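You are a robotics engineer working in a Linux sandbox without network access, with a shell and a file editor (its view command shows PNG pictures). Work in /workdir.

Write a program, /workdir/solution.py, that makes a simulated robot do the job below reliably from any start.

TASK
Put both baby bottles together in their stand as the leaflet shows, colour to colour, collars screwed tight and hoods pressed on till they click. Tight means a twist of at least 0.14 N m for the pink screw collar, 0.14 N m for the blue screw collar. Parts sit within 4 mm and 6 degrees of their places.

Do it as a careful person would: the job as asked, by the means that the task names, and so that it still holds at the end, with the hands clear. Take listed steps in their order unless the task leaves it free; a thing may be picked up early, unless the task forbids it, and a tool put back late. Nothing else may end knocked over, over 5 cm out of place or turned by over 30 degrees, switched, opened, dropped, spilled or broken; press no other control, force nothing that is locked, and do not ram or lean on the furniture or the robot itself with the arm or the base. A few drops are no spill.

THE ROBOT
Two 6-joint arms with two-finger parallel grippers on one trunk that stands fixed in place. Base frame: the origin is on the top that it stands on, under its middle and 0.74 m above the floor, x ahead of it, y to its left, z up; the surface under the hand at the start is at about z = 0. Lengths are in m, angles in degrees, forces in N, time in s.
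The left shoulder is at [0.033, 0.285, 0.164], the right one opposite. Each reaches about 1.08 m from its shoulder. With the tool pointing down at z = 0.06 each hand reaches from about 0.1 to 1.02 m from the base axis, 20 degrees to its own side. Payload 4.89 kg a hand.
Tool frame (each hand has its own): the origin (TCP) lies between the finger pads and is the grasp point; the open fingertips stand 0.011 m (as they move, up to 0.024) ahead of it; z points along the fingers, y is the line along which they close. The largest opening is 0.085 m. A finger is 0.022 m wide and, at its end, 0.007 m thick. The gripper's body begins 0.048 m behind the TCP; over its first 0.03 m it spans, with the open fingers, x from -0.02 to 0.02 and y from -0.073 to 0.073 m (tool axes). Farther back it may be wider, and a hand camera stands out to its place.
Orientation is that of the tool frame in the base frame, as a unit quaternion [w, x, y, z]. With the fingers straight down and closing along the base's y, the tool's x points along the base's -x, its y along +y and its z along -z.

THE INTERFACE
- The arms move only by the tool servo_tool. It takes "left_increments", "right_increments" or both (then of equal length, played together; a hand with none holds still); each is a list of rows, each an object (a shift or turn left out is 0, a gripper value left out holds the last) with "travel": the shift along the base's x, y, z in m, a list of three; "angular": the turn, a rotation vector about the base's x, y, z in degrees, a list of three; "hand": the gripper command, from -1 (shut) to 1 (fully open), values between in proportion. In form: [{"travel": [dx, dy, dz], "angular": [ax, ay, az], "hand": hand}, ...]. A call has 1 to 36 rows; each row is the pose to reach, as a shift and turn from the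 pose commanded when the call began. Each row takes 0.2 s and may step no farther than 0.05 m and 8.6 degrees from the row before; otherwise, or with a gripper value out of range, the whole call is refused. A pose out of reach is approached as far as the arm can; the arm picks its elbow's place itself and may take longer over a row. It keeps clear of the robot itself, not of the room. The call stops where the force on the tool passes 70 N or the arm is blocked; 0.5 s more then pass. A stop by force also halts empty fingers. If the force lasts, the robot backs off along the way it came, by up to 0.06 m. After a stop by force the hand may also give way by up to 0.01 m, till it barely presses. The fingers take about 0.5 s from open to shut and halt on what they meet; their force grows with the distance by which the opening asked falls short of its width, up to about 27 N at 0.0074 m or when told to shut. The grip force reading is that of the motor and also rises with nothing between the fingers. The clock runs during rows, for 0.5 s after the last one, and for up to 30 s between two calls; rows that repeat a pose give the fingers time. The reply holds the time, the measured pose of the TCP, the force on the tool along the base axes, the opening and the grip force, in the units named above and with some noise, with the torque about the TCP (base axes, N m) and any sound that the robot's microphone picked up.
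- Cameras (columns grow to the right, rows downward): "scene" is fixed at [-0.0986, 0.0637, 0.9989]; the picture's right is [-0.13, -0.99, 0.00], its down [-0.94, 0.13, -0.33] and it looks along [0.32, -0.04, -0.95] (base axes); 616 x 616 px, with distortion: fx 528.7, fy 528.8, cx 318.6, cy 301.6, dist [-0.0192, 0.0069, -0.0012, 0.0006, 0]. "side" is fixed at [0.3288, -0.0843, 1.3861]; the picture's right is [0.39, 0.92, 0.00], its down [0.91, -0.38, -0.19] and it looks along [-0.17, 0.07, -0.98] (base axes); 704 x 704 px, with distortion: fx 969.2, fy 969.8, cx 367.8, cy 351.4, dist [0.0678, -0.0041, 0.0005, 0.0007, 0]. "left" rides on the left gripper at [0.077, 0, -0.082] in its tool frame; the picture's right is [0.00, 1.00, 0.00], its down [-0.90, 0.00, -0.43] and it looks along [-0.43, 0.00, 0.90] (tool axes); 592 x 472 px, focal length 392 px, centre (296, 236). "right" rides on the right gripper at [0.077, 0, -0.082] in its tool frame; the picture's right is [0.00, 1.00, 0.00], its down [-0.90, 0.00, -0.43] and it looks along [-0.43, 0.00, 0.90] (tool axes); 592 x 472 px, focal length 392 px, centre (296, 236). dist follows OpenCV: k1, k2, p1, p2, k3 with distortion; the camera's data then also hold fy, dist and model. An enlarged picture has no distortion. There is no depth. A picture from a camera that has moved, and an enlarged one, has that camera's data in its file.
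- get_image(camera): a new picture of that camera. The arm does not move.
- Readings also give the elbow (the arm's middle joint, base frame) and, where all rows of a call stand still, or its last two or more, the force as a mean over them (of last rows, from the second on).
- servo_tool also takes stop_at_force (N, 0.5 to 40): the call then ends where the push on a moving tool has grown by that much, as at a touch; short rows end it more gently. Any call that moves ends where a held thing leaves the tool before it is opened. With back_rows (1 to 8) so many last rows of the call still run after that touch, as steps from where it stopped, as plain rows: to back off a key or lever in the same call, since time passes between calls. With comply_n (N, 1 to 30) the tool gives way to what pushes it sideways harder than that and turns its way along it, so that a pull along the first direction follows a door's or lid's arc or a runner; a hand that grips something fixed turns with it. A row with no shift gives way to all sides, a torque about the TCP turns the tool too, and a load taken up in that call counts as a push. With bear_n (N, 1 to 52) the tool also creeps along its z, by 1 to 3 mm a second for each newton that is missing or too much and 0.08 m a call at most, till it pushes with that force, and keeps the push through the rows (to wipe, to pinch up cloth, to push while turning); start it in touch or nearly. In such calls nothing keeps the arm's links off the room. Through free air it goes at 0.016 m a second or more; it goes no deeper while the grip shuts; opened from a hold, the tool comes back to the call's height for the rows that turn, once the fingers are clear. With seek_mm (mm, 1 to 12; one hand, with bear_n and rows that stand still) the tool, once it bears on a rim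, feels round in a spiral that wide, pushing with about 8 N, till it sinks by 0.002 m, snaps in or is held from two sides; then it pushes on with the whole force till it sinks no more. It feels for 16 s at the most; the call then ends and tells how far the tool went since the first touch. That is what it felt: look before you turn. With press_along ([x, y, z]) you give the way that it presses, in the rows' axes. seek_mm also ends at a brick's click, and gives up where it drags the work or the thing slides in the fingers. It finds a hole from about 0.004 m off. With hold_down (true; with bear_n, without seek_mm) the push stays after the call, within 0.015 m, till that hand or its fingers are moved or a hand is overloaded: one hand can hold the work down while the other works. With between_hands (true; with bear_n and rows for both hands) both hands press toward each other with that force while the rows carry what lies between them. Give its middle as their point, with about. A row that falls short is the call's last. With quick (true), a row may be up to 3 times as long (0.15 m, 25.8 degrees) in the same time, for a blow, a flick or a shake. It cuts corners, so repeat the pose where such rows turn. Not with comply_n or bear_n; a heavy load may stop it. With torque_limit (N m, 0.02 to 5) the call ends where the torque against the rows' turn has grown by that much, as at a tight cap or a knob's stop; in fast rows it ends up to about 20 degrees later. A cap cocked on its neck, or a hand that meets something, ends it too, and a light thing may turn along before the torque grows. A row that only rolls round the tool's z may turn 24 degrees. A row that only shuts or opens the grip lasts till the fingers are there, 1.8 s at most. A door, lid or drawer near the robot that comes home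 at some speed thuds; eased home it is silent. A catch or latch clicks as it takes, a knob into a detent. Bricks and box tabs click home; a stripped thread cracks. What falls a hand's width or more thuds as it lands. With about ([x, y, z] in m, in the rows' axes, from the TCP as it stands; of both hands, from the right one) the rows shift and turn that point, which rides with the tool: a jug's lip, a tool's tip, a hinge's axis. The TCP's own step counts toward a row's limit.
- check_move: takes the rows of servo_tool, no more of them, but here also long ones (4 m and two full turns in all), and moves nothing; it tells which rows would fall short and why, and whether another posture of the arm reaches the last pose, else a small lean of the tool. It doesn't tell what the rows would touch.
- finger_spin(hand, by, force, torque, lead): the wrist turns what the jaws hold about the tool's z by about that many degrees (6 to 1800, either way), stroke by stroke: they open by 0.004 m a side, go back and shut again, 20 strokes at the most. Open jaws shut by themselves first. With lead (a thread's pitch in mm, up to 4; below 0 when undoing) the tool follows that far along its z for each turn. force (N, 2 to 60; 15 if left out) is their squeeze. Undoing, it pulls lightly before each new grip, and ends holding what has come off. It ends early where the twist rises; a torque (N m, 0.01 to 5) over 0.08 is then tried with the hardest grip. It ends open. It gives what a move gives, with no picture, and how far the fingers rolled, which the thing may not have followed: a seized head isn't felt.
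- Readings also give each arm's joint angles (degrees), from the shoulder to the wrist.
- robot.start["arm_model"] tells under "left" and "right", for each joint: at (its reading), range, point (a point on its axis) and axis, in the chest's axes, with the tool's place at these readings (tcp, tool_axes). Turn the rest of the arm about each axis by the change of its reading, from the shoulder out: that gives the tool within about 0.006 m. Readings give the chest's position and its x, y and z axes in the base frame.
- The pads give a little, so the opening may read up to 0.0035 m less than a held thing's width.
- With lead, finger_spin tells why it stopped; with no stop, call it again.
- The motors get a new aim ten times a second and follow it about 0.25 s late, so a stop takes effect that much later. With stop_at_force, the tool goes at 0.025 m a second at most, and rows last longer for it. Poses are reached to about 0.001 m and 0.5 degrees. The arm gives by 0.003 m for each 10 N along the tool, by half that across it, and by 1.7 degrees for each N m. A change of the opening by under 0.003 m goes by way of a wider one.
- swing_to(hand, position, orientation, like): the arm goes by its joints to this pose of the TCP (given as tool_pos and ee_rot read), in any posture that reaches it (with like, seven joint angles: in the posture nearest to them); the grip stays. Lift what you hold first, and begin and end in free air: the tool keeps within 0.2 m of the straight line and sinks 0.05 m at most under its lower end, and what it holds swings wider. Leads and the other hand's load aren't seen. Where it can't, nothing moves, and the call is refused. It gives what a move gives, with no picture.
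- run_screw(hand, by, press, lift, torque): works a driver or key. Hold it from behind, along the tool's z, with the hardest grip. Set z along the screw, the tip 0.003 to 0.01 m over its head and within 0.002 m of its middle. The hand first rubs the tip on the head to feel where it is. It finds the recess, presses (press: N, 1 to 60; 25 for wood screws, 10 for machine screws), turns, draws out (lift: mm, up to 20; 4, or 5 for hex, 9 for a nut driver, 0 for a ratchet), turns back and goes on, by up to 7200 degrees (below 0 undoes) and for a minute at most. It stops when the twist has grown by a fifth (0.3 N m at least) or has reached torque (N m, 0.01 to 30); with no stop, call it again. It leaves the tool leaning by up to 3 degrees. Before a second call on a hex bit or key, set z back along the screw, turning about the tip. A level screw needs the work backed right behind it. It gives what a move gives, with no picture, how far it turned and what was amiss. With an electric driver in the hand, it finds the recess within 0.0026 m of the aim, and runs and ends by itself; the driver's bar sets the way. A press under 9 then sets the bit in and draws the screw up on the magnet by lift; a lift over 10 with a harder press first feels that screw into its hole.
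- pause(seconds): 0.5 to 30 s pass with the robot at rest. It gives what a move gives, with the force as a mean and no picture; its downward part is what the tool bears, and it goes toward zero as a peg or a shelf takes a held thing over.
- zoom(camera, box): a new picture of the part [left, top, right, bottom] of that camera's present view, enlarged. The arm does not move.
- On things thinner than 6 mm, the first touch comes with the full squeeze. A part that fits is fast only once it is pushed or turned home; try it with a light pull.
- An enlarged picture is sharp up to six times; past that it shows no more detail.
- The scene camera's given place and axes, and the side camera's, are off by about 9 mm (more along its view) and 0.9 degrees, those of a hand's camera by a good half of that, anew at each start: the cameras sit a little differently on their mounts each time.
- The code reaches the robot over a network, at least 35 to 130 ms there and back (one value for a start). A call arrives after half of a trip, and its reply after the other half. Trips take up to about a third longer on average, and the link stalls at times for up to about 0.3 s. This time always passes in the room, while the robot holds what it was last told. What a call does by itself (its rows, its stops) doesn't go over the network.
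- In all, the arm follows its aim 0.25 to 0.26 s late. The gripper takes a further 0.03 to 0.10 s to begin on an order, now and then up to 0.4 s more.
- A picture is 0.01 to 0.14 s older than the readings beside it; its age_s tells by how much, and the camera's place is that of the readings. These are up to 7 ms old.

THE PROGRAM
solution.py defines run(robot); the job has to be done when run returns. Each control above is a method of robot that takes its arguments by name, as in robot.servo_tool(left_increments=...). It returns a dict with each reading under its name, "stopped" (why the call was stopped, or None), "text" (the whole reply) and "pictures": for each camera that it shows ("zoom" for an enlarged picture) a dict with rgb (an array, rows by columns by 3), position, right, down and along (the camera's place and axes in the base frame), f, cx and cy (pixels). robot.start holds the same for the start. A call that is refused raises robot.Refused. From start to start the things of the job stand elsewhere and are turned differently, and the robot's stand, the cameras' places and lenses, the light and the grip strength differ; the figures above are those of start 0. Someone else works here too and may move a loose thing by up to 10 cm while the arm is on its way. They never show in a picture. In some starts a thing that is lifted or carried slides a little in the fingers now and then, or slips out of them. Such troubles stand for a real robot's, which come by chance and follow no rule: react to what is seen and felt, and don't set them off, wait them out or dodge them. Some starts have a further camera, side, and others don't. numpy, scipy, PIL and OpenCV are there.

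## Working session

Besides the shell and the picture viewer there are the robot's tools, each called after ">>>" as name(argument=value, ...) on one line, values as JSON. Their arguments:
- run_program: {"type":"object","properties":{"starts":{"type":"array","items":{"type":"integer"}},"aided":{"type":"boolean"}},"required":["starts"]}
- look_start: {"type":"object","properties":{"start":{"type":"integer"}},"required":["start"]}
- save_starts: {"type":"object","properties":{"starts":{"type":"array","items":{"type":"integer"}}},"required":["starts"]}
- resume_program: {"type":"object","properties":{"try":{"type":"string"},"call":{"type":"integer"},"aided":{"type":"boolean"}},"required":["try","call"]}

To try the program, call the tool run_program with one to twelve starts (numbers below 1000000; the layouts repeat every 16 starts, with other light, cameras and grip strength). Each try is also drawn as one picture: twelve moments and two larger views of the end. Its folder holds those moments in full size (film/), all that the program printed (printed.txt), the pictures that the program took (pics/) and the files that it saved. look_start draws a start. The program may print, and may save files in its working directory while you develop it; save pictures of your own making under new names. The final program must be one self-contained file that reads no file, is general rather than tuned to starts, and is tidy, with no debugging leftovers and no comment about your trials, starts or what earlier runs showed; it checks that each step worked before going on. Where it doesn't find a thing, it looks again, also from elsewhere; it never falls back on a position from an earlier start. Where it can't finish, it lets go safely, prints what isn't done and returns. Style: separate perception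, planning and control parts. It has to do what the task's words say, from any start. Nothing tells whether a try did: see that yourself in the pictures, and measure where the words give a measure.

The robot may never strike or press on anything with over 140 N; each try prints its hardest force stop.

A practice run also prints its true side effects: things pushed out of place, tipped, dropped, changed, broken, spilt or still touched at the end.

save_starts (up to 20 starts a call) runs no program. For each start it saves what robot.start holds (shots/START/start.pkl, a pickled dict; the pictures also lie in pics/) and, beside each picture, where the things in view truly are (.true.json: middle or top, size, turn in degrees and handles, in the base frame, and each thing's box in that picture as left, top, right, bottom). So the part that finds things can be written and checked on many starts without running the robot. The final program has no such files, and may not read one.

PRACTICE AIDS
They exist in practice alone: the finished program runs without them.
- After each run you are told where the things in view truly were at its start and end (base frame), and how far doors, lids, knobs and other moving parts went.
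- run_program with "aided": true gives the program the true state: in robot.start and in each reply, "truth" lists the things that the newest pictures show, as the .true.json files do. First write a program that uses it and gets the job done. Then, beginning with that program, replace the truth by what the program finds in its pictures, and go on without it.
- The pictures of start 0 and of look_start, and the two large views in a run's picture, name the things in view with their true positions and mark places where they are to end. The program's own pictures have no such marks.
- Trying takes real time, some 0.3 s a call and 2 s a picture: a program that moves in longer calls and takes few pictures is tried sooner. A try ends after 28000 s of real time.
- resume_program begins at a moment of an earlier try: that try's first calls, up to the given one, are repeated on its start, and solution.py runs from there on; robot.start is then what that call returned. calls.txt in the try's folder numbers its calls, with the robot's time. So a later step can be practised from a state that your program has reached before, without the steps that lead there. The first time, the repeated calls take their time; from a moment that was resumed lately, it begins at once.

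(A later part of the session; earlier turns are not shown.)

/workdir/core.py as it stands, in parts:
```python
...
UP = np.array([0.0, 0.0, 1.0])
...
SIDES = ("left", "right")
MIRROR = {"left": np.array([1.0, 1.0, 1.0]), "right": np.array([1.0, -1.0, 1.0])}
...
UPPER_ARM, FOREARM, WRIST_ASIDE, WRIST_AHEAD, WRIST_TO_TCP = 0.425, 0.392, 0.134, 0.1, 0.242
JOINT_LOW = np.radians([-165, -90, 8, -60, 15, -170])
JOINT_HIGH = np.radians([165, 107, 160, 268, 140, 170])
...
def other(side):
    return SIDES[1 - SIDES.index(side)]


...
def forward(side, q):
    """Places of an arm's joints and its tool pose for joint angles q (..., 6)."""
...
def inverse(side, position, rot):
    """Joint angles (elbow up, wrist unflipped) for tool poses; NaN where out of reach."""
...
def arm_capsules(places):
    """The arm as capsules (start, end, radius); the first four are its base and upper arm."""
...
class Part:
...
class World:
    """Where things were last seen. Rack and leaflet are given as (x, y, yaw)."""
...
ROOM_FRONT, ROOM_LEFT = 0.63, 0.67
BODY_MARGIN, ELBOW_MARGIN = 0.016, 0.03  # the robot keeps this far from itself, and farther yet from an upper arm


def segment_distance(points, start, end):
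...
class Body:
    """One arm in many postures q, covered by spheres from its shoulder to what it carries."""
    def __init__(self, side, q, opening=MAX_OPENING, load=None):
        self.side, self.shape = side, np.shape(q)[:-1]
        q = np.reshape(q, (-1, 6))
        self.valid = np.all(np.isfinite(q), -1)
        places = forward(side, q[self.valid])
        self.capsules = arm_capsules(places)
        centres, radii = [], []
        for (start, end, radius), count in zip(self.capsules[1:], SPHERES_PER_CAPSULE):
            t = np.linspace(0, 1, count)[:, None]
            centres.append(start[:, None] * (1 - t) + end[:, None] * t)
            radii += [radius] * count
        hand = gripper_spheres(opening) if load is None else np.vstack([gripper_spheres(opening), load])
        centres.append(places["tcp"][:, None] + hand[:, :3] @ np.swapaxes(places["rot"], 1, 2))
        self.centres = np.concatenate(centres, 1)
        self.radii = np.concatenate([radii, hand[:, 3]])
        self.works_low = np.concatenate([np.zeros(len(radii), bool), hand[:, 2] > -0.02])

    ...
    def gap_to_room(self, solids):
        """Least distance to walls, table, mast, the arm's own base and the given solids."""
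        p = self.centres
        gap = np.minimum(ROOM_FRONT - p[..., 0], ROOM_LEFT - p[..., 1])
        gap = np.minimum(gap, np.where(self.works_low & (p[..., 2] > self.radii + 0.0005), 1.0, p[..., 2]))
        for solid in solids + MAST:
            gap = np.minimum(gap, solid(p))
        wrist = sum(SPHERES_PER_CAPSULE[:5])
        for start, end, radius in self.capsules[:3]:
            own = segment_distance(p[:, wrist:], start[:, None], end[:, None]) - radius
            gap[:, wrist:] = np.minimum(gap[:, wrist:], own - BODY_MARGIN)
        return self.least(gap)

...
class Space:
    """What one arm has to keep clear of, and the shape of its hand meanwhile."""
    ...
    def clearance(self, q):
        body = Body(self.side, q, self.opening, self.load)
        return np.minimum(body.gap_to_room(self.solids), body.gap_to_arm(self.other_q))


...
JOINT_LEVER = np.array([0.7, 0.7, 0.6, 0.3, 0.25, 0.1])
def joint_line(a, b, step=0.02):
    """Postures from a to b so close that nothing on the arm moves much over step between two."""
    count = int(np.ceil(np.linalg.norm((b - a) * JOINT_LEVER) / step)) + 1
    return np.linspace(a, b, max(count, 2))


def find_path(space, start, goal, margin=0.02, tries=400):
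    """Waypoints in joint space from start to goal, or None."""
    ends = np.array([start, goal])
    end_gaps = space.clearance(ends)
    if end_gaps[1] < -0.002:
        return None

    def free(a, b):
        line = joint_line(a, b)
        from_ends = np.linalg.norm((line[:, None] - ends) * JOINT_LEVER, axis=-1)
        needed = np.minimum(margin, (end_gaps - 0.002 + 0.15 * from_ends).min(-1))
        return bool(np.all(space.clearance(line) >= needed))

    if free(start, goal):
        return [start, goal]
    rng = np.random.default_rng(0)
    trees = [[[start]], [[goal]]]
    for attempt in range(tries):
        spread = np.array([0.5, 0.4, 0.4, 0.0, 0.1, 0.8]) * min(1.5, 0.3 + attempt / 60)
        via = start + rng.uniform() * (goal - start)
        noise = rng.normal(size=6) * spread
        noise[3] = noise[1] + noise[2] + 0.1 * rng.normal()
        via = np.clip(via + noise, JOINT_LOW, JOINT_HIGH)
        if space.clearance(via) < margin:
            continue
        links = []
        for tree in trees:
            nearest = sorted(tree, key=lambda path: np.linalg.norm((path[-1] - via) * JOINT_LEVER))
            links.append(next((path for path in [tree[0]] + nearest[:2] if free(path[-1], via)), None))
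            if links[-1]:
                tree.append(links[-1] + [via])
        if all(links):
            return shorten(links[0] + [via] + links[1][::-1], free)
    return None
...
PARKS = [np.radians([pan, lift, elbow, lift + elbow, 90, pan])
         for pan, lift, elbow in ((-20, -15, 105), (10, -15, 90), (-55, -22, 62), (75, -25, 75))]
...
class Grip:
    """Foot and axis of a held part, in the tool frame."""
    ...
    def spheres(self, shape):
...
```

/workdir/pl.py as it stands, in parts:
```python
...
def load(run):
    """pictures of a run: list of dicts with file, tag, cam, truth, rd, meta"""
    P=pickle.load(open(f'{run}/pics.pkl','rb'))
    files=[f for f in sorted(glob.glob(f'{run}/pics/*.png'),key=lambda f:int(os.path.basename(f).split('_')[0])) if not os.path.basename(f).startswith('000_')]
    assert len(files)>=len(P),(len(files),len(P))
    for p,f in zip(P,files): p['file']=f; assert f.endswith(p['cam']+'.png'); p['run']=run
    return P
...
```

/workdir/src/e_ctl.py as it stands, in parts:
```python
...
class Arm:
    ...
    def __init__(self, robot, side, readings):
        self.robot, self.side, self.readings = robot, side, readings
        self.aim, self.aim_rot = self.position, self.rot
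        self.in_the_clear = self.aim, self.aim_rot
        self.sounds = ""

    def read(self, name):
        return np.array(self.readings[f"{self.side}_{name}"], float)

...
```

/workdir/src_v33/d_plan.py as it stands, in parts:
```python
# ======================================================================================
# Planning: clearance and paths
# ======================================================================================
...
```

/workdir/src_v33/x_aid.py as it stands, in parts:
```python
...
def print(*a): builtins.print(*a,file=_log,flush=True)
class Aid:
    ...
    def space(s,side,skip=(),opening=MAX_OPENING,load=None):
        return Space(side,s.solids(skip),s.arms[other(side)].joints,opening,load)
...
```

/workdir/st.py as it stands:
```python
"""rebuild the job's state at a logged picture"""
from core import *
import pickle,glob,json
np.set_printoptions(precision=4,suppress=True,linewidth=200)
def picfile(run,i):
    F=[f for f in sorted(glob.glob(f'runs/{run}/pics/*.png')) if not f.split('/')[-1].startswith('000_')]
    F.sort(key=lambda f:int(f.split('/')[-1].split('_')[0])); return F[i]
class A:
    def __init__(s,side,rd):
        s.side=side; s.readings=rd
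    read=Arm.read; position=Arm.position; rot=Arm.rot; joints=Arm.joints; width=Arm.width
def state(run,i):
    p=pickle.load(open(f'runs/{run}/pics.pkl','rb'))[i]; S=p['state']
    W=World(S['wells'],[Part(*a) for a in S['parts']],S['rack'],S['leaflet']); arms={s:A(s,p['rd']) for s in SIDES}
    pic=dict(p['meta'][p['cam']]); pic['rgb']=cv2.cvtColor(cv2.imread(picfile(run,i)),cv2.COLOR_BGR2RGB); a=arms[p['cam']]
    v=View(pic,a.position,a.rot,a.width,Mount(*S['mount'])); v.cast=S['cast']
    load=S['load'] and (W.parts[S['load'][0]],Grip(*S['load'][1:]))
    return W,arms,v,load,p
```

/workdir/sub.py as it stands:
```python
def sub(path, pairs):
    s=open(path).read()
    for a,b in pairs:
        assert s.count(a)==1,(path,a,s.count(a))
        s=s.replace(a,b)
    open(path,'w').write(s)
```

```bash
cd /workdir && cat > t12.py <<'EOF'
from st import *
import re,os
def out(q):
    return UPPER_ARM*np.sin(q[...,1])+FOREARM*np.sin(q[...,1]+q[...,2])+WRIST_AHEAD*np.cos(q[...,1]+q[...,2]-q[...,3])
def J(text,s): return np.delete(np.array(eval(re.search(s+r'_joint angles: (\[.*?\])',text).group(1))),2)
outs=[]
for run in sorted(glob.glob('runs/029_*')+glob.glob('runs/032_*')):
    if not os.path.exists(run+'/calls.pkl'): continue
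    C=pickle.load(open(run+'/calls.pkl','rb'))
    for a,c in zip(C,C[1:]):
        s=c['side']; q=J(c['text'],s); outs.append((out(np.radians(q)),run,c['n'],c['by'],q))
        if c['by']!='follow': continue
        t0,t1=(float(re.search(r't: ([\d.]+)',x['text']).group(1)) for x in (a,c))
        if c['n']-a['n']==1 and t1-t0>c['rows']*0.2*1.3+3.5: print(run[5:],c['n'],s,c['rows'],'%.1f'%(t1-t0),J(a['text'],s).round(),q.round(),'%.3f %.3f'%(out(np.radians(J(a['text'],s))),out(np.radians(q))))
outs.sort(key=lambda x:x[0])
for o in outs[:25]: print('%.3f'%o[0],*o[1:4],o[4].round())
EOF
python3 t12.py
```

```text
029_start75 189 left 24 11.4 [-20. -15. 105.  90.  90. -20.] [ 18. -33.  52.  12.  69. -69.] 0.381 -0.010
029_start75 259 left 17 14.6 [  20.    9.  131.   92.   48. -148.] [   1.  -43.  115.   65.   89. -106.] 0.387 0.182
029_start75 262 right 24 12.0 [ 62.  -4. 114. 110.  90.   1.] [  6. -23. 134.  74.  58. -14.] 0.439 0.279
029_start75 330 right 16 10.5 [-17.   5. 154.  84.  39.  13.] [  1. -14. 129.  78.  61.  26.] 0.208 0.335
029_start75 333 left 23 9.7 [ 60.   4. 106. 110.  90.  19.] [  65.   50.   54.   95.   72. -117.] 0.496 0.803
029_start75 370 left 21 17.9 [-20. -15. 105.  90.  90. -20.] [ 24. -26. 134. 105.  85. 103.] 0.383 0.288
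029_start75 384 left 4 4.9 [  65.   50.   53.   94.   72. -117.] [ 66.  44.  65. 108.  70. -94.] 0.806 0.768
029_start75 389 left 17 15.2 [ 66.  45.  65. 108.  70. -94.] [ 41.  -8. 118. 109.  68. -36.] 0.768 0.407
029_start76 50 left 14 8.1 [-20. -15. 105.  90.  90. -20.] [ 37. -40. 141. 101.  90. -33.] 0.382 0.211
029_start77 277 right 19 16.9 [ 62.  -5. 114. 110.  90.  11.] [ -20.  -35.  129.   26.   39. -104.] 0.435 0.183
029_start77 332 right 24 14.0 [-21.  13. 153.  78.  40.   2.] [   6.  -44.  127.   42.   67. -108.] 0.197 0.168
029_start78 56 left 15 8.9 [-20. -15. 105.  90.  90. -20.] [ 42. -32. 136.  94.  90.   2.] 0.383 0.255
029_start79 254 left 16 10.0 [  35.   22.  108.   77.   70. -165.] [ 19.  -5. 101.  64.  76. -72.] 0.520 0.438
029_start80 252 left 18 10.5 [  23.    9.  131.   93.   47. -147.] [ 39.   7.  98.  98.  82. -20.] 0.387 0.529
029_start81 212 left 16 8.9 [-20. -15. 105.  90.  90. -20.] [ 10. -30.  95.  59.  72. -93.] 0.383 0.244
029_start81 280 left 17 10.8 [  16.    2.  148.  126.   33. -117.] [ 10. -26. 101.  68.  68. -92.] 0.304 0.292
029_start81 283 right 14 8.2 [ 54. -10. 118. 109.  90. -35.] [ 13.   1. 121.  64.  71. -20.] 0.399 0.393
029_start82 335 right 18 13.0 [  -1.   -2.  141.   86.   57. -158.] [  6. -14.  91.  57.  72. -42.] 0.300 0.371
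029_start82 378 right 15 13.4 [ 75. -25.  75.  50.  90.  75.] [ -7. -34.  88.  48.  92.  -5.] 0.221 0.174
029_start86 274 left 18 16.8 [  24.   17.  120.   88.   49. -150.] [   2.  -43.  114.   65.   90. -106.] 0.458 0.182
032_start16 49 right 20 13.2 [ 94.  -4. 132.  93. 113. 165.] [ 75. -25.  75.  50.  90.  75.] 0.365 0.219
032_start17 137 right 24 11.7 [ 27. -43. 113.  66.  99. -62.] [-40. -17. 140.  82.  94.  26.] 0.180 0.279
032_start19 85 left 14 7.4 [107.  -0. 138. 113. 131.   9.] [ 74. -18. 144. 119. 105.  54.] 0.355 0.284
032_start19 101 left 15 8.9 [-20. -15. 105.  90.  90. -20.] [40. 12. 71. 26. 85. 18.] 0.381 0.533
032_start20 49 right 16 12.6 [-20. -15. 105.  90.  90. -20.] [ 52. -22. 106.  84.  90. 112.] 0.381 0.329
032_start20 64 right 15 9.8 [  48.   23.   99.   90.   36. -128.] [  8.  -6.  96.  75.  70. -78.] 0.582 0.442
032_start20 73 left 15 10.0 [ 27. -43. 113.  66.  99. -62.] [-20. -15. 105.  90.  90. -20.] 0.181 0.383
032_start20 74 right 16 14.2 [-20. -15. 105.  90.  90. -20.] [ 52. -22. 106.  83.  90. 112.] 0.382 0.329
032_start20 84 right 15 8.8 [ 28. -42. 113.  66.  99. -62.] [-20. -15. 105.  90.  90. -20.] 0.184 0.383
032_start25 71 left 16 15.9 [-20. -15. 105.  90.  90. -20.] [ 52. -22. 106.  84.  90. 112.] 0.383 0.328
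032_start25 78 left 15 13.1 [ 27. -42. 113.  66.  99. -62.] [-20. -15. 105.  90.  90. -20.] 0.183 0.383
032_start25 126 left 16 12.2 [-20. -15. 105.  90.  90. -20.] [ 52. -22. 106.  83.  90. 111.] 0.383 0.328
032_start25 133 left 15 11.0 [ 27. -43. 113.  66.  99. -62.] [-20. -15. 105.  90.  90. -20.] 0.181 0.381
032_start25 156 left 17 14.5 [-20. -15. 105.  90.  90. -20.] [ 59. -20. 113.  61. 119. -36.] 0.381 0.329
032_start25 185 left 15 12.4 [ 28. -43. 113.  66.  99. -62.] [-20. -15. 105.  90.  90. -20.] 0.182 0.382
032_start25 193 left 14 11.8 [-20. -15. 105.  90.  90. -20.] [ 42. -14. 125. 103. 109. -44.] 0.382 0.362
032_start25 209 left 21 9.2 [ -3. -20. 147. 110. 120. 122.] [-31. -39. 147. 100.  97. -41.] 0.263 0.204
032_start25 227 left 10 10.3 [-30. -38. 146. 100.  97. -39.] [-20. -15. 105.  90.  90. -20.] 0.208 0.382
-0.114 runs/029_start86 203 follow [ -56.  -36.   42.  -18.   95. -149.]
-0.027 runs/029_start86 202 follow [ 13. -33.  48.   6.  70. -74.]
-0.010 runs/029_start75 189 follow [ 18. -33.  52.  12.  69. -69.]
0.157 runs/029_start84 89 line [-12. -51. 150.  99.  90.  58.]
0.158 runs/029_start84 94 line [-12. -52. 139.  87.  90.  58.]
0.158 runs/029_start84 87 follow [-12. -52. 140.  88.  90.  58.]
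0.159 runs/029_start84 93 line [-12. -50. 151. 101.  90.  58.]
0.159 runs/029_start84 91 line [-12. -50. 152. 103.  90.  58.]
0.159 runs/029_start84 92 fingers [-12. -49. 152. 103.  90.  58.]
0.168 runs/029_start77 332 follow [   6.  -44.  127.   42.   67. -108.]
0.171 runs/029_start81 163 follow [ 45. -46. 121.  71.  87. -10.]
0.174 runs/029_start82 378 follow [ -7. -34.  88.  48.  92.  -5.]
0.177 runs/029_start79 110 fingers [  12.  -39.  157.  108.   88. -168.]
0.177 runs/029_start79 109 line [  12.  -39.  157.  108.   88. -168.]
0.178 runs/029_start79 111 line [  12.  -40.  156.  106.   88. -168.]
0.179 runs/032_start17 126 follow [ 27. -43. 114.  66.  99. -63.]
0.179 runs/032_start16 87 follow [ 27. -43. 113.  66.  99. -63.]
0.179 runs/032_start16 139 fingers [ 27. -43. 113.  66.  99. -62.]
0.179 runs/029_start84 24 follow [ 27. -43. 113.  66.  99. -63.]
0.179 runs/029_start76 10 follow [ 27. -43. 113.  66.  99. -62.]
0.179 runs/029_start75 11 follow [ 27. -43. 113.  66.  99. -63.]
0.179 runs/029_start81 385 follow [ 12. -47. 134.  77.  62.  70.]
0.179 runs/032_start23 24 follow [ 27. -43. 114.  66.  99. -62.]
0.180 runs/032_start23 123 follow [ 27. -43. 114.  66.  99. -62.]
0.180 runs/032_start17 92 follow [ 27. -43. 113.  66.  99. -63.]
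```

```bash
cd /workdir && cat sub.py mkcore.sh dev.sh && cat > t13.py <<'EOF'
"""replay all logged travels through find_path"""
import sys,importlib,pickle,glob,re,os,time
import numpy as np
M=importlib.import_module(sys.argv[1])
globals().update({k:v for k,v in vars(M).items() if not k.startswith('__')})
from multiprocessing import Pool
def out(q):
    return UPPER_ARM*np.sin(q[...,1])+FOREARM*np.sin(q[...,1]+q[...,2])+WRIST_AHEAD*np.cos(q[...,1]+q[...,2]-q[...,3])
def J(text,s): return np.radians(np.delete(np.array(eval(re.search(s+r'_joint angles: (\[.*?\])',text).group(1))),2))
def one(run):
    C=pickle.load(open(run+'/calls.pkl','rb')); P=[p for p in pickle.load(open(run+'/pics.pkl','rb')) if p['state']]
    res=[]; i=1
    while i<len(C):
        if C[i]['by']!='follow': i+=1; continue
        j=i
        while j+1<len(C) and C[j+1]['by']=='follow' and C[j+1]['side']==C[i]['side'] and C[j+1]['n']==C[j]['n']+1: j+=1
        s=C[i]['side']; q0=J(C[i-1]['text'],s); q1=J(C[j]['text'],s); oq=J(C[i-1]['text'],other(s)); n=C[i]['n']
        w=float(re.search(s+r'_gripper_width: ([\d.]+)',C[i-1]['text']).group(1)); i=j+1
        after=[p for p in P if p['n']>n]
        if not after: continue
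        S=after[0]['state']; W=World(S['wells'],[Part(*a) for a in S['parts']],S['rack'],S['leaflet'])
        load=S['load'] and after[0]['cam']==s and (W.parts[S['load'][0]],Grip(*S['load'][1:]))
        solids=W.solids([W.parts[S['load'][0]]] if S['load'] else [])
        sp=Space(s,solids,oq,w,load[1].spheres(load[0].shape) if load else None)
        t=time.process_time()
        for m in (0.025,0.012,0.006):
            path=find_path(sp,q0,q1,m)
            if path: break
        t=time.process_time()-t
        if path:
            fine=np.vstack([joint_line(a,b) for a,b in zip(path,path[1:])]); L=np.linalg.norm(np.diff(fine,axis=0)*JOINT_LEVER,axis=1).sum()
            res.append((run[5:],n,m,t,len(path),L,np.linalg.norm((q1-q0)*JOINT_LEVER),out(fine).min()))
        else: res.append((run[5:],n,0,t,0,0,0,1))
    return res
if __name__=='__main__':
    runs=[r for r in sorted(glob.glob('runs/029_*')+glob.glob('runs/032_*')) if os.path.exists(r+'/calls.pkl')]
    with Pool(6) as p: R=sum(p.map(one,runs),[])
    pickle.dump(R,open(f'/tmp/paths_{sys.argv[1]}.pkl','wb'))
    import collections
    print(len(R),collections.Counter(r[2] for r in R),'time %.0f'%sum(r[3] for r in R),'length %.1f'%sum(r[5] for r in R),'direct %.1f'%sum(r[6] for r in R),'low out',sum(r[7]<0.12 for r in R))
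    for r in R:
        if r[2]<0.02 or r[7]<0.12 or r[5]>r[6]+1.2: print(r[0],r[1],r[2],'t %.1f n %d L %.2f/%.2f out %.2f'%r[3:])
EOF
nproc; OMP_NUM_THREADS=1 python3 t13.py sol_v33
```

```text
def sub(path, pairs):
    s=open(path).read()
    for a,b in pairs:
        assert s.count(a)==1,(path,a,s.count(a))
        s=s.replace(a,b)
    open(path,'w').write(s)
cd /workdir; cat src/a_head.py src/b_kin.py src/b2_parts.py src/c1_fit.py src/c2_find.py src/d_plan.py src/e_ctl.py src/f_job.py > core.py
cd /workdir; sh mkcore.sh; ./build.sh core.py src/z_dev.py
2
1291 Counter({0.025: 1249, 0.012: 29, 0.006: 13}) time 408 length 786.3 direct 712.7 low out 7
029_start75 189 0.012 t 6.9 n 3 L 1.48/0.69 out 0.36
029_start75 259 0.006 t 9.9 n 3 L 1.49/0.69 out 0.12
029_start75 262 0.012 t 6.9 n 5 L 1.68/1.09 out 0.21
029_start75 330 0.012 t 5.7 n 4 L 1.05/0.81 out 0.21
029_start75 333 0.012 t 4.9 n 4 L 1.51/0.83 out 0.50
029_start75 370 0.006 t 14.9 n 4 L 2.40/1.42 out 0.21
029_start75 384 0.012 t 3.6 n 2 L 0.17/0.17 out 0.77
029_start75 389 0.012 t 11.4 n 4 L 1.78/1.36 out 0.38
029_start76 50 0.012 t 5.0 n 2 L 0.85/0.85 out 0.21
029_start76 258 0.025 t 0.8 n 3 L 1.49/0.67 out 0.11
029_start77 277 0.006 t 14.4 n 3 L 2.02/1.13 out 0.16
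029_start77 332 0.006 t 9.8 n 3 L 1.79/0.88 out 0.07
029_start78 56 0.012 t 5.8 n 2 L 0.85/0.85 out 0.25
029_start79 254 0.012 t 4.6 n 3 L 0.96/0.86 out 0.38
029_start79 257 0.025 t 0.6 n 6 L 2.28/1.03 out 0.22
029_start79 328 0.025 t 1.7 n 5 L 2.06/0.72 out 0.20
029_start80 252 0.012 t 4.6 n 4 L 1.45/0.72 out 0.38
029_start81 212 0.012 t 5.8 n 3 L 1.35/0.74 out 0.22
029_start81 280 0.012 t 5.1 n 3 L 1.31/0.75 out 0.26
029_start81 283 0.012 t 5.8 n 3 L 1.05/0.95 out 0.26
029_start81 353 0.025 t 2.1 n 4 L 2.52/1.23 out 0.25
029_start82 335 0.012 t 7.8 n 5 L 2.35/1.28 out 0.20
029_start85 252 0.025 t 0.9 n 3 L 1.48/0.65 out 0.11
029_start85 324 0.025 t 1.4 n 5 L 3.71/1.10 out 0.05
029_start86 202 0.025 t 1.1 n 3 L 2.02/0.74 out -0.06
029_start86 274 0.006 t 10.7 n 3 L 1.57/0.75 out 0.11
032_start17 112 0.012 t 4.1 n 3 L 0.33/0.29 out 0.30
032_start17 121 0.012 t 6.3 n 2 L 0.48/0.48 out 0.31
032_start17 137 0.012 t 6.9 n 2 L 0.94/0.94 out 0.18
032_start17 146 0.012 t 4.3 n 2 L 0.59/0.59 out 0.27
032_start18 56 0.025 t 1.9 n 5 L 2.59/0.90 out 0.25
032_start19 101 0.012 t 8.1 n 3 L 1.85/1.70 out 0.38
032_start19 111 0.012 t 6.6 n 4 L 1.95/1.29 out 0.52
032_start20 31 0.012 t 7.7 n 2 L 1.00/1.00 out 0.38
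032_start20 49 0.012 t 9.8 n 2 L 0.91/0.91 out 0.33
032_start20 55 0.012 t 6.5 n 2 L 0.42/0.42 out 0.37
032_start20 64 0.012 t 6.7 n 3 L 1.04/1.00 out 0.38
032_start20 73 0.012 t 6.2 n 2 L 0.69/0.69 out 0.18
032_start20 74 0.012 t 9.6 n 2 L 0.91/0.91 out 0.33
032_start22 77 0.012 t 5.9 n 3 L 0.42/0.32 out 0.62
032_start23 99 0.012 t 6.0 n 2 L 0.92/0.92 out 0.18
032_start23 108 0.012 t 3.4 n 2 L 0.22/0.22 out 0.30
032_start25 71 0.006 t 12.8 n 2 L 0.91/0.91 out 0.33
032_start25 78 0.006 t 10.1 n 2 L 0.69/0.69 out 0.18
032_start25 126 0.006 t 13.0 n 2 L 0.91/0.91 out 0.33
032_start25 133 0.006 t 10.2 n 2 L 0.69/0.69 out 0.18
032_start25 156 0.006 t 14.1 n 4 L 2.15/1.50 out 0.27
032_start25 185 0.006 t 9.3 n 2 L 0.70/0.70 out 0.18
032_start25 193 0.006 t 12.1 n 2 L 1.58/1.58 out 0.30
032_start25 209 0.006 t 6.2 n 2 L 0.52/0.52 out 0.20
```

```bash
cd /workdir && python3 - <<'EOF'
from sub import sub
sub('src/d_plan.py',[
("""BODY_MARGIN, ELBOW_MARGIN = 0.016, 0.03  # the robot keeps this far from itself, and farther yet from an upper arm
""","""BODY_MARGIN, ELBOW_MARGIN = 0.016, 0.03  # the robot keeps this far from itself, and farther yet from an upper arm
LEAST_REACH = 0.11  # with the hand any nearer to its shoulder's axis, the arm may swing round either way
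"""),
("""        self.capsules = arm_capsules(places)
""","""        self.capsules = arm_capsules(places)
        self.reach = np.cross(places["hand"] - places["shoulder"], places["aside"])[:, 2] * MIRROR[side][1]
"""),
("""        gap = np.minimum(gap, np.where(self.works_low""","""        gap = np.minimum(gap, self.radii + (self.reach[:, None] - LEAST_REACH) / 2)
        gap = np.minimum(gap, np.where(self.works_low"""),
("""def find_path(space, start, goal, margin=0.02, tries=400):
""","""def detours(side, start, goal):
    \"\"\"Postures that a path might go by: the hand raised over either end, then ever wilder guesses.\"\"\"
    for height, back, end in itertools.product((0.05, 0.12, 0.2), (0.0, 0.04), (start, goal)):
        places = forward(side, end)
        yield inverse(side, places["tcp"] + height * UP - back * places["rot"][:, 2], places["rot"])
    rng = np.random.default_rng(0)
    for attempt in range(400):
        noise = rng.normal(size=6) * (0.5, 0.4, 0.4, 0.0, 0.1, 0.8) * min(1.5, 0.3 + attempt / 60)
        noise[3] = noise[1] + noise[2] + 0.1 * rng.normal()
        yield np.clip(start + rng.uniform() * (goal - start) + noise, JOINT_LOW, JOINT_HIGH)


def find_path(space, start, goal, margin):
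"""),
("""    rng = np.random.default_rng(0)
    trees = [[[start]], [[goal]]]
    for attempt in range(tries):
        spread = np.array([0.5, 0.4, 0.4, 0.0, 0.1, 0.8]) * min(1.5, 0.3 + attempt / 60)
        via = start + rng.uniform() * (goal - start)
        noise = rng.normal(size=6) * spread
        noise[3] = noise[1] + noise[2] + 0.1 * rng.normal()
        via = np.clip(via + noise, JOINT_LOW, JOINT_HIGH)
        if space.clearance(via) < margin:
            continue
""","""    trees = [[[start]], [[goal]]]
    for via in detours(space.side, start, goal):
        if not free(via, via):
            continue
"""),
])
EOF
sh mkcore.sh && python3 - <<'EOF'
from core import *
for s in SIDES: print(Body(s,np.array(PARKS)).reach, Body(s,np.array(PARKS)).gap_to_room([]))
print(Space('left',[],PARKS[0]).clearance(np.full((2,6),np.nan)))
EOF
```

```text
[0.38200191 0.36864483 0.19276494 0.22067666] [0.09545428 0.101      0.04138247 0.01838968]
[0.38200191 0.36864483 0.19276494 0.22067666] [0.101      0.101      0.04138247 0.05533833]
[-1. -1.]
```

```bash
cd /workdir && python3 - <<'EOF'
from sub import sub
sub('src/d_plan.py',[("""        if not free(via, via):
""","""        if np.isnan(via).any() or not free(via, via):
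""")])
EOF
sh mkcore.sh && OMP_NUM_THREADS=1 python3 t13.py core
```

```text
1291 Counter({0.025: 1251, 0.012: 27, 0.006: 12, 0: 1}) time 333 length 790.6 direct 711.6 low out 0
029_start75 189 0.012 t 3.8 n 3 L 0.75/0.69 out 0.38
029_start75 259 0.012 t 3.7 n 3 L 0.75/0.69 out 0.38
029_start75 262 0.012 t 4.4 n 5 L 1.83/1.09 out 0.21
029_start75 330 0.012 t 4.8 n 3 L 1.51/0.81 out 0.19
029_start75 333 0.006 t 9.3 n 4 L 1.08/0.83 out 0.50
029_start75 370 0.006 t 12.3 n 4 L 2.04/1.42 out 0.38
029_start75 384 0.012 t 3.5 n 2 L 0.17/0.17 out 0.77
029_start75 389 0.006 t 12.2 n 3 L 2.22/1.36 out 0.22
029_start76 50 0.012 t 3.8 n 2 L 0.85/0.85 out 0.21
029_start77 277 0 t 12.7 n 0 L 0.00/0.00 out 1.00
029_start77 332 0.006 t 9.7 n 3 L 1.51/0.88 out 0.20
029_start78 56 0.012 t 4.2 n 2 L 0.85/0.85 out 0.25
029_start81 176 0.025 t 2.4 n 5 L 3.17/1.24 out 0.20
029_start81 212 0.012 t 4.0 n 3 L 0.94/0.74 out 0.30
029_start81 280 0.012 t 3.9 n 3 L 0.95/0.75 out 0.30
029_start81 283 0.012 t 4.3 n 5 L 1.52/0.95 out 0.26
029_start81 353 0.012 t 5.7 n 4 L 1.86/1.23 out 0.23
029_start82 335 0.012 t 4.7 n 4 L 1.67/1.28 out 0.22
029_start83 140 0.012 t 4.0 n 3 L 0.66/0.39 out 0.25
029_start85 324 0.025 t 1.6 n 5 L 3.33/1.10 out 0.23
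032_start17 112 0.012 t 2.8 n 3 L 0.46/0.29 out 0.30
032_start17 121 0.012 t 4.7 n 2 L 0.48/0.48 out 0.31
032_start17 137 0.012 t 4.2 n 2 L 0.94/0.94 out 0.18
032_start17 146 0.012 t 3.5 n 2 L 0.59/0.59 out 0.27
032_start19 85 0.025 t 2.0 n 5 L 2.81/0.86 out 0.22
032_start19 101 0.012 t 5.8 n 4 L 1.95/1.70 out 0.38
032_start19 111 0.012 t 7.3 n 3 L 2.11/1.29 out 0.41
032_start20 31 0.012 t 5.3 n 2 L 1.00/1.00 out 0.38
032_start20 49 0.012 t 6.5 n 2 L 0.91/0.91 out 0.33
032_start20 55 0.012 t 3.7 n 2 L 0.42/0.42 out 0.37
032_start20 64 0.012 t 5.1 n 4 L 1.14/1.00 out 0.38
032_start20 73 0.012 t 4.4 n 2 L 0.69/0.69 out 0.18
032_start20 74 0.012 t 6.4 n 2 L 0.91/0.91 out 0.33
032_start23 99 0.012 t 3.8 n 2 L 0.92/0.92 out 0.18
032_start23 108 0.012 t 2.6 n 2 L 0.22/0.22 out 0.30
032_start25 71 0.006 t 9.6 n 2 L 0.91/0.91 out 0.33
032_start25 78 0.006 t 7.6 n 2 L 0.69/0.69 out 0.18
032_start25 126 0.006 t 9.6 n 2 L 0.91/0.91 out 0.33
032_start25 133 0.006 t 7.7 n 2 L 0.69/0.69 out 0.18
032_start25 156 0.006 t 11.8 n 4 L 1.71/1.50 out 0.33
032_start25 178 0.025 t 1.4 n 5 L 3.00/0.78 out 0.20
032_start25 185 0.006 t 7.0 n 2 L 0.70/0.70 out 0.18
032_start25 193 0.006 t 8.8 n 2 L 1.58/1.58 out 0.30
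032_start25 209 0.006 t 5.9 n 2 L 0.52/0.52 out 0.20
```

```bash
cd /workdir && python3 - <<'EOF'
s=open('src/d_plan.py').read()
a=s.index('def detours('); b=s.index('# ======================================================================================\n# Planning: grasps')
new='''def detours(side, start, goal):
    """Postures that a path might go by: the hand raised over either end, then ever wilder guesses."""
    for height, back, end in itertools.product((0.05, 0.12, 0.2), (0.0, 0.04), (start, goal)):
        places = forward(side, end)
        raised = inverse(side, places["tcp"] + height * UP - back * places["rot"][:, 2], places["rot"])
        yield np.where(np.isnan(raised), end, raised)
    rng = np.random.default_rng(0)
    for attempt in range(300):
        noise = rng.normal(size=6) * (0.5, 0.4, 0.4, 0.0, 0.3, 0.8) * min(1.5, 0.3 + attempt / 100)
        noise[3] = noise[1] + noise[2] + 0.3 * rng.normal()
        yield np.clip(start + rng.uniform() * (goal - start) + noise, JOINT_LOW, JOINT_HIGH)


def find_path(space, start, goal, margin):
    """Waypoints in joint space from start to goal, or None. Trees of paths grow from both ends till they meet."""
    ends = np.array([start, goal])
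    end_gaps = space.clearance(ends)
    if end_gaps[1] < -0.002:
        return None

    def share_free(a, b):
        line = joint_line(a, b)
        from_ends = np.linalg.norm((line[:, None] - ends) * JOINT_LEVER, axis=-1)
        needed = np.minimum(margin, (end_gaps - 0.002 + 0.15 * from_ends).min(-1))
        return np.mean(np.cumprod(space.clearance(line) >= needed))

    def grow(tree, target):
        """The path of a tree that gets farthest toward a target, and whether it gets there."""
        path = min(tree, key=lambda path: np.linalg.norm((path[-1] - target) * JOINT_LEVER))
        share = share_free(path[-1], target)
        step = (target - path[-1]) * (share if share == 1 else 0.7 * share)
        if np.linalg.norm(step * JOINT_LEVER) > 0.03:
            path = path + [path[-1] + step]
            tree.append(path)
        return path, share == 1

    if share_free(start, goal) == 1:
        return [start, goal]
    trees = [[[start]], [[goal]]]
    for order, via in zip(itertools.cycle((1, -1)), detours(space.side, start, goal)):
        first, second = trees[::order]
        branch, _ = grow(first, via)
        rest, met = grow(second, branch[-1])
        if met:
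            return shorten((branch + rest[::-1])[::order], lambda a, b: share_free(a, b) == 1)
    return None


def shorten(path, free):
    """The path with its corners cut where the way is free."""
    for _ in range(2):
        stops = [a + t * (b - a) for a, b in zip(path, path[1:]) for t in (0, 1 / 3, 2 / 3)] + [path[-1]]
        path, i = [stops[0]], 0
        while i < len(stops) - 1:
            i = next(j for j in range(len(stops) - 1, i, -1) if j == i + 1 or free(stops[i], stops[j]))
            path.insert(0, stops[i])
    return path


'''
open('src/d_plan.py','w').write(s[:a]+new+s[b:])
EOF
sh mkcore.sh && OMP_NUM_THREADS=1 python3 t13.py core
```

```text
1291 Counter({0.025: 1259, 0.012: 22, 0.006: 10}) time 396 length 742.7 direct 712.7 low out 0
029_start75 259 0.012 t 5.0 n 3 L 0.73/0.69 out 0.38
029_start75 262 0.012 t 7.6 n 4 L 1.69/1.09 out 0.21
029_start75 330 0.012 t 6.9 n 4 L 0.88/0.81 out 0.21
029_start75 370 0.012 t 11.4 n 5 L 1.84/1.42 out 0.38
029_start76 50 0.012 t 4.9 n 2 L 0.85/0.85 out 0.21
029_start77 277 0.006 t 15.6 n 4 L 1.47/1.13 out 0.20
029_start77 332 0.006 t 14.2 n 3 L 1.31/0.88 out 0.20
029_start78 56 0.012 t 5.0 n 2 L 0.85/0.85 out 0.25
029_start81 212 0.012 t 5.5 n 3 L 0.94/0.74 out 0.30
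029_start81 280 0.012 t 5.8 n 3 L 0.95/0.75 out 0.30
032_start17 112 0.012 t 4.0 n 3 L 0.31/0.29 out 0.30
032_start17 121 0.012 t 4.2 n 2 L 0.48/0.48 out 0.31
032_start17 137 0.012 t 4.9 n 2 L 0.94/0.94 out 0.18
032_start17 146 0.012 t 4.7 n 2 L 0.59/0.59 out 0.27
032_start19 31 0.012 t 9.5 n 4 L 2.04/1.85 out 0.30
032_start19 111 0.012 t 12.0 n 4 L 1.57/1.29 out 0.52
032_start20 31 0.012 t 4.8 n 2 L 1.00/1.00 out 0.38
032_start20 49 0.012 t 5.1 n 2 L 0.91/0.91 out 0.33
032_start20 55 0.012 t 4.4 n 2 L 0.42/0.42 out 0.37
032_start20 64 0.012 t 5.4 n 4 L 1.01/1.00 out 0.38
032_start20 73 0.012 t 4.5 n 2 L 0.69/0.69 out 0.18
032_start20 74 0.012 t 4.9 n 2 L 0.91/0.91 out 0.33
032_start23 99 0.012 t 5.0 n 2 L 0.92/0.92 out 0.18
032_start23 108 0.012 t 4.4 n 2 L 0.22/0.22 out 0.30
032_start25 71 0.006 t 9.8 n 2 L 0.91/0.91 out 0.33
032_start25 78 0.006 t 9.2 n 2 L 0.69/0.69 out 0.18
032_start25 126 0.006 t 10.0 n 2 L 0.91/0.91 out 0.33
032_start25 133 0.006 t 9.3 n 2 L 0.69/0.69 out 0.18
032_start25 156 0.006 t 16.4 n 4 L 1.72/1.50 out 0.32
032_start25 185 0.006 t 8.7 n 2 L 0.70/0.70 out 0.18
032_start25 193 0.006 t 12.2 n 2 L 1.58/1.58 out 0.30
032_start25 209 0.006 t 9.4 n 2 L 0.52/0.52 out 0.20
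```

```bash
cd /workdir && python3 - <<'EOF'
from sub import sub
sub('src/e_ctl.py',[("""            self.in_the_clear = self.aim, self.aim_rot
            if stopped or np.linalg.norm""","""            self.in_the_clear = self.aim, self.aim_rot
            if stopped:
                before = max(0, np.argmin(np.linalg.norm((fine - self.joints) * JOINT_LEVER, axis=1)) - 20)
                self.in_the_clear = places["tcp"][before], places["rot"][before]
            if stopped or np.linalg.norm""")])
EOF
sh mkcore.sh; ls runs/033_start91/film runs/033_start91/pics | tr '\n' ' ' | cut -c1-2500; echo; awk '{d=$2-p; p=$2; if(d>8) print $1,$2,d,$4}' runs/033_start91/calls.txt | tr '\n' ';'
```

```text
runs/033_start91/film: 00_0s.png 01_27s.png 02_73s.png 03_98s.png 04_125s.png 05_212s.png 06_298s.png 07_428s.png 08_531s.png 09_663s.png 10_914s.png 11_991s.png  runs/033_start91/pics: 000_left.json 000_left.png 000_right.json 000_right.png 000_scene.json 000_scene.png 000_side.json 000_side.png 010_left.json 010_left.png 012_left.json 012_left.png 015_left.json 015_left.png 017_left.json 017_left.png 021_left.json 021_left.png 026_right.json 026_right.png 029_right.json 029_right.png 031_right.json 031_right.png 034_right.json 034_right.png 038_right.json 038_right.png 042_right.json 042_right.png 045_right.json 045_right.png 051_right.json 051_right.png 054_right.json 054_right.png 061_right.json 061_right.png 066_left.json 066_left.png 068_left.json 068_left.png 074_left.json 074_left.png 086_left.json 086_left.png 088_left.json 088_left.png 090_left.json 090_left.png 096_right.json 096_right.png 098_right.json 098_right.png 100_right.json 100_right.png 104_left.json 104_left.png 106_left.json 106_left.png 117_left.json 117_left.png 119_left.json 119_left.png 121_left.json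 121_left.png 126_right.json 126_right.png 128_right.json 128_right.png 130_right.json 130_right.png 135_left.json 135_left.png 137_left.json 137_left.png 139_left.json 139_left.png 144_right.json 144_right.png 146_right.json 146_right.png 148_right.json 148_right.png 153_right.json 153_right.png 155_right.json 155_right.png 160_right.json 160_right.png 172_left.json 172_left.png 174_left.json 174_left.png 180_left.json 180_left.png 189_left.json 189_left.png 191_left.json 191_left.png 196_left.json 196_left.png 199_left.json 199_left.png 205_left.json 205_left.png 208_left.json 208_left.png 210_left.json 210_left.png 216_left.json 216_left.png 218_left.json 218_left.png 224_left.json 224_left.png 228_left.json 228_left.png 230_left.json 230_left.png 235_left.json 235_left.png 237_left.json 237_left.png 244_left.json 244_left.png 247_left.json 247_left.png 249_left.json 249_left.png 254_left.json 254_left.png 256_left.json 256_left.png 258_left.json 258_left.png 265_left.json 265_left.png 268_left.json 268_left.png 270_left.json 270_left.png 275_left.json 275_left.png 277_left.json 277_left.png 284_left.json 284_left.png 287_left.json 287_left.png 289_left.json 289_left.png 294_left.json 294_left.png 296_left.json 296_left.png 298_left.json 298_left.png 306_left.json 306_left.png 309_right.json 309_right.png 311_right.json 311_right.png 316_right.json 316_right.png 319_right.json 319_

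31 66.9 9.2 servo_tool;80 186.8 31.6 servo_tool;122 298.1 34.9 servo_tool;137 345.0 16.2 servo_tool;362 770.8 11 servo_tool;
```

View /workdir/runs/033_start91/film.png

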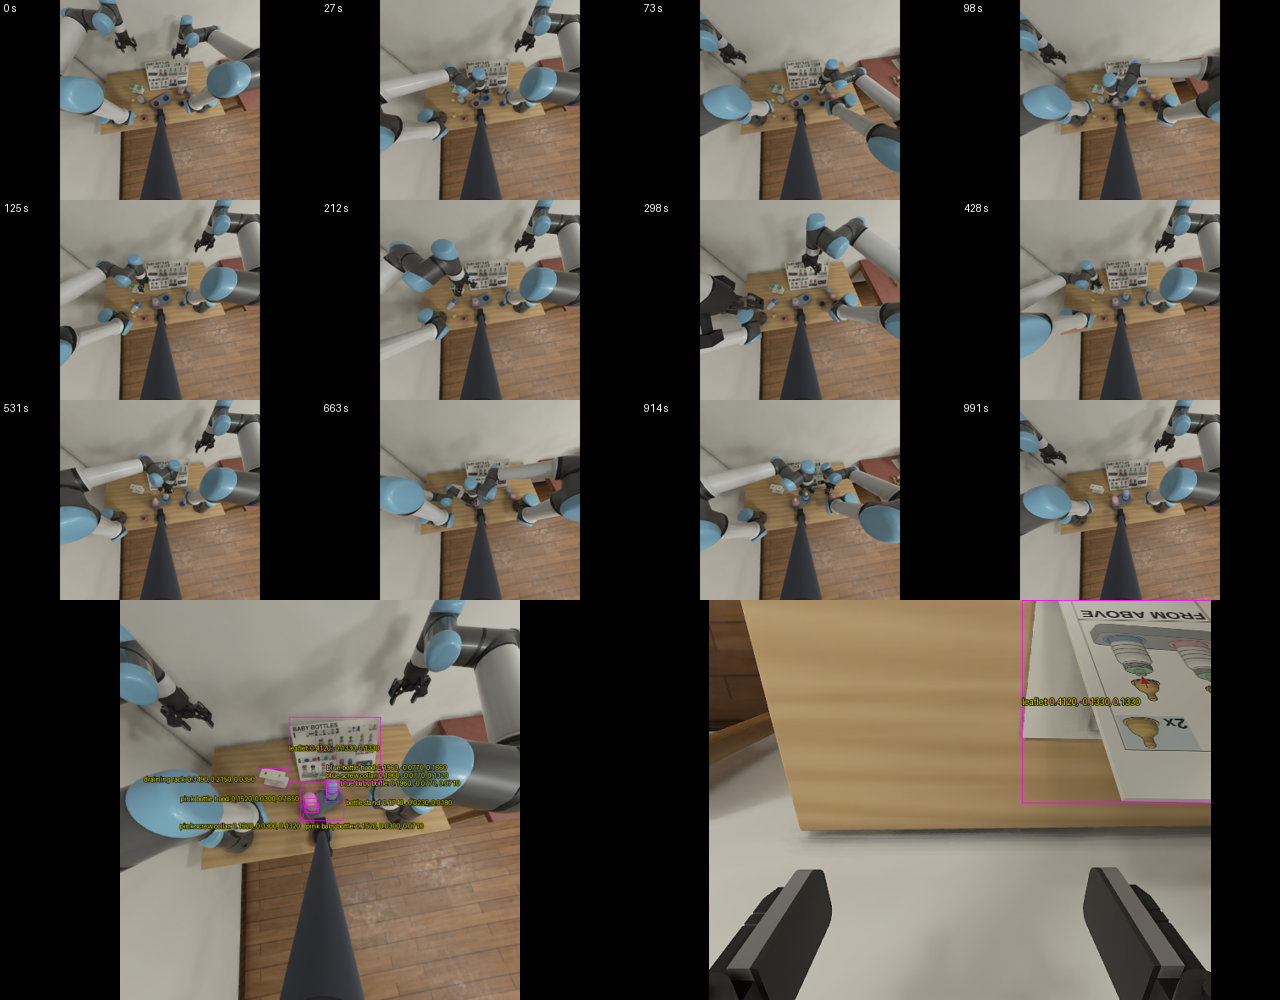

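```bash
cd /workdir && sh dev.sh && cat last.sh
```

```text
#!/bin/bash
ls -d /workdir/runs/* | sort | tail -${1:-1} | head -1
```

>>> run_program(starts=[91,93], aided=true)

```text
start 91: the program ran to its end; ended at 776 s after 405 calls; force stops 0; side effects: none; picture: runs/034_start91/film.png
truly, at the start (base frame, m): bottle stand middle [0.175, -0.023, 0.018], turned -68.0 degrees; pink baby bottle middle [0.245, -0.248, 0.061], turned -86.0 degrees; green vent tube middle [0.362, 0.25, 0.058], turned -111.0 degrees; bottle teat middle [0.064, 0.265, 0.024], turned -61.0 degrees; blue baby bottle middle [0.205, 0.175, 0.061], turned -123.0 degrees; green vent tube middle [0.335, 0.179, 0.058], turned -111.0 degrees; bottle teat middle [0.238, 0.276, 0.024], turned -70.0 degrees; pink screw collar middle [0.025, 0.169, 0.013], turned -87.0 degrees; pink bottle hood middle [0.17, -0.363, 0.026], turned -87.0 degrees; blue screw collar middle [0.113, -0.24, 0.013], turned -114.0 degrees; blue bottle hood middle [0.245, -0.336, 0.026], turned -92.0 degrees; leaflet middle [0.412, -0.133, 0.133], turned -92.0 degrees; draining rack middle [0.349, 0.215, 0.039], turned -111.0 degrees
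truly, at the end (base frame, m): bottle stand middle [0.175, -0.023, 0.018], turned -68.0 degrees; pink baby bottle middle [0.152, 0.031, 0.071], turned -99.0 degrees; bottle teat middle [0.153, 0.031, 0.157], turned -19.0 degrees; blue baby bottle middle [0.197, -0.076, 0.071], turned -158.0 degrees; bottle teat middle [0.197, -0.076, 0.157], turned -117.0 degrees; pink screw collar middle [0.152, 0.031, 0.132], turned -92.0 degrees; pink bottle hood middle [0.152, 0.031, 0.165], turned 122.0 degrees; blue screw collar middle [0.197, -0.076, 0.132], turned -177.0 degrees; blue bottle hood middle [0.197, -0.076, 0.165], turned -141.0 degrees; draining rack middle [0.349, 0.215, 0.039], turned -111.0 degrees; leaflet middle [0.412, -0.133, 0.133], turned -92.0 degrees

start 93: the program ran to its end; ended at 661 s after 348 calls; force stops 0; side effects: none; picture: runs/034_start93/film.png
truly, at the start (base frame, m): bottle stand middle [0.17, -0.027, 0.018], turned -69.0 degrees; pink baby bottle middle [0.258, -0.242, 0.061], turned -87.0 degrees; green vent tube middle [0.288, 0.22, 0.058], turned -108.0 degrees; bottle teat middle [0.073, 0.178, 0.024], turned -100.0 degrees; blue baby bottle middle [0.156, 0.173, 0.061], turned -97.0 degrees; green vent tube middle [0.265, 0.147, 0.058], turned -108.0 degrees; bottle teat middle [0.115, 0.296, 0.024], turned -58.0 degrees; pink screw collar middle [-0.003, 0.159, 0.013], turned -91.0 degrees; pink bottle hood middle [0.147, -0.2, 0.026], turned -118.0 degrees; blue screw collar middle [0.014, -0.209, 0.013], turned -126.0 degrees; blue bottle hood middle [0.183, -0.365, 0.026], turned -74.0 degrees; leaflet middle [0.426, -0.156, 0.133], turned -96.0 degrees; draining rack middle [0.277, 0.184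, 0.039], turned -108.0 degrees
truly, at the end (base frame, m): bottle stand middle [0.17, -0.027, 0.018], turned -69.0 degrees; pink baby bottle middle [0.149, 0.027, 0.071], turned -73.0 degrees; green vent tube middle [0.189, -0.082, 0.106], turned -148.0 degrees; bottle teat middle [0.149, 0.027, 0.158], turned -152.0 degrees; blue baby bottle middle [0.189, -0.082, 0.071], turned -117.0 degrees; bottle teat middle [0.189, -0.082, 0.158], turned 149.0 degrees; pink screw collar middle [0.149, 0.027, 0.132], turned -73.0 degrees; pink bottle hood middle [0.149, 0.027, 0.166], turned -99.0 degrees; blue screw collar middle [0.189, -0.082, 0.132], turned -149.0 degrees; blue bottle hood middle [0.189, -0.082, 0.166], turned 126.0 degrees; leaflet middle [0.426, -0.156, 0.133], turned -96.0 degrees; draining rack middle [0.277, 0.184, 0.039], turned -108.0 degrees
```

```bash
cd /workdir; grep -E "TROUBLE|TAKE|SCREW|stock|JUMP|FAILED|#" runs/034_start91/log.txt | cut -c1-190; echo; grep -E "TROUBLE|JUMP|FAILED|#" runs/034_start93/log.txt | cut -c1-190; sed -n '/TAKE.*blue bottle/,/TAKE.*vent/p' runs/034_start91/log.txt | cut -c1-170 | head -40
```

```text
  57.7 stock True 6 [] 10
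  57.7 TAKE 30 pink bottle [ 245.1 -248.2   61. ] right to pink [153.   30.7] lean -0 tool 0 merit 19.6
  96.2 TAKE 48 blue bottle [204.4 174.5  61. ] left to blue [196.5 -76.8] lean -0 tool 0 merit 18.5
 134.9 TAKE 69 green vent [334.5 179.6  58. ] left to pink [153.   30.7] lean -0 tool 0 merit 17.8
 164.4 TAKE 87 green vent [361.8 250.4  58. ] left to blue [196.5 -76.8] lean -0 tool 0 merit 17.7
 194.8 TAKE 105 yellow teat [ 64.5 265.2  23.5] left to pink [153.   30.7] lean -30 tool 30 merit 14.5
 222.5 TAKE 124 yellow teat [237.9 275.6  23.5] left to blue [196.5 -76.8] lean -10 tool 10 merit 18.9
 230.6   JUMP 128 bottle teat [0.238, 0.276, 0.024] -> [0.244, 0.212, 0.024] tilt 0 hand dist 0.08
 230.6   JUMP 129 bottle teat [0.244, 0.212, 0.024] -> [0.245, 0.208, 0.024] tilt 0 hand dist 0.09
 230.6 TROUBLE 129 the yellow teat is no longer where it was
 230.6   JUMP 130 bottle teat [0.245, 0.208, 0.024] -> [0.247, 0.191, 0.024] tilt 1 hand dist 0.10
 263.9 stock True 6 [('yellow teat^', 'err [-1.1 -0.1  3.9] tilt 0.0(0)')] 10
 263.9 TAKE 150 yellow teat [246.4 194.3  23.5] left to blue [196.5 -76.8] lean -0 tool 0 merit 19.3
 310.4 TAKE 168 pink collar [ 24.7 168.6  13. ] left to pink [153.   30.7] lean -10 tool 10 merit 19.0
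 341.5 TAKE 186 blue collar [ 113.7 -238.9   13. ] right to blue [196.5 -76.8] lean -20 tool 20 merit 15.8
 377.1 SCREW 207 pink left [0.1553 0.032  0.0615] [-0.75  -0.433 -0.5  ] [60.  0.] merit 12.5
 522.2 SCREW 281 blue right [ 0.1975 -0.0796  0.0755] [-0.3368  0.9254 -0.1736] [ -40. -100.] merit 15.9
 688.1 TAKE 359 pink hood [ 170.6 -363.    25.5] right to pink [153.   30.7] lean 30 tool 30 merit 5.3
 733.2   # 376 heard: snap
 736.1 TAKE 379 blue hood [ 245.4 -335.5   25.5] right to blue [196.5 -76.8] lean -20 tool 20 merit 16.0
 765.6   # 396 heard: snap

 611.9   # 319 heard: snap
 650.9   # 339 heard: snap
  96.2 TAKE 48 blue bottle [204.4 174.5  61. ] left to blue [196.5 -76.8] lean -0 tool 0 merit 18.5
 108.9    locate 15 blue bottle True 0.59/1.00 [204.5 174.5   0. ] err [-0.5 -0.5  0. ] tilt 0.0(0)
 111.4    locate 16 blue bottle True 0.63/1.00 [204.9 174.5   0. ] err [-0.1 -0.5  0. ] tilt 0.0(0)
 121.2    hand 17 0.59 [0.1 0.1 0. ] err [ 0.3  0.2 -0.6] tilt 0.7(0) w 57.9
 124.5    hand 18 0.66 [ 0.2 -0.   0.1] err [ 0.1 -0.4 -1.2] tilt 0.2(1) w 57.6
 124.5    target 1.00/0.66 [-0.2 -0. ]
 131.8    lower 4 [-0.  -0.6 -0.6] True [0.3 0.4 0.5]
 131.8   home True [-0.  -0.6 -0.6] 
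 134.9    locate 19 blue bottle True 0.59/0.74 [196.5 -77.3   9.4] err [ 0.5 -0.3 -0.6] tilt 0.0(0)
 134.9 TAKE 69 green vent [334.5 179.6  58. ] left to pink [153.   30.7] lean -0 tool 0 merit 17.8
```

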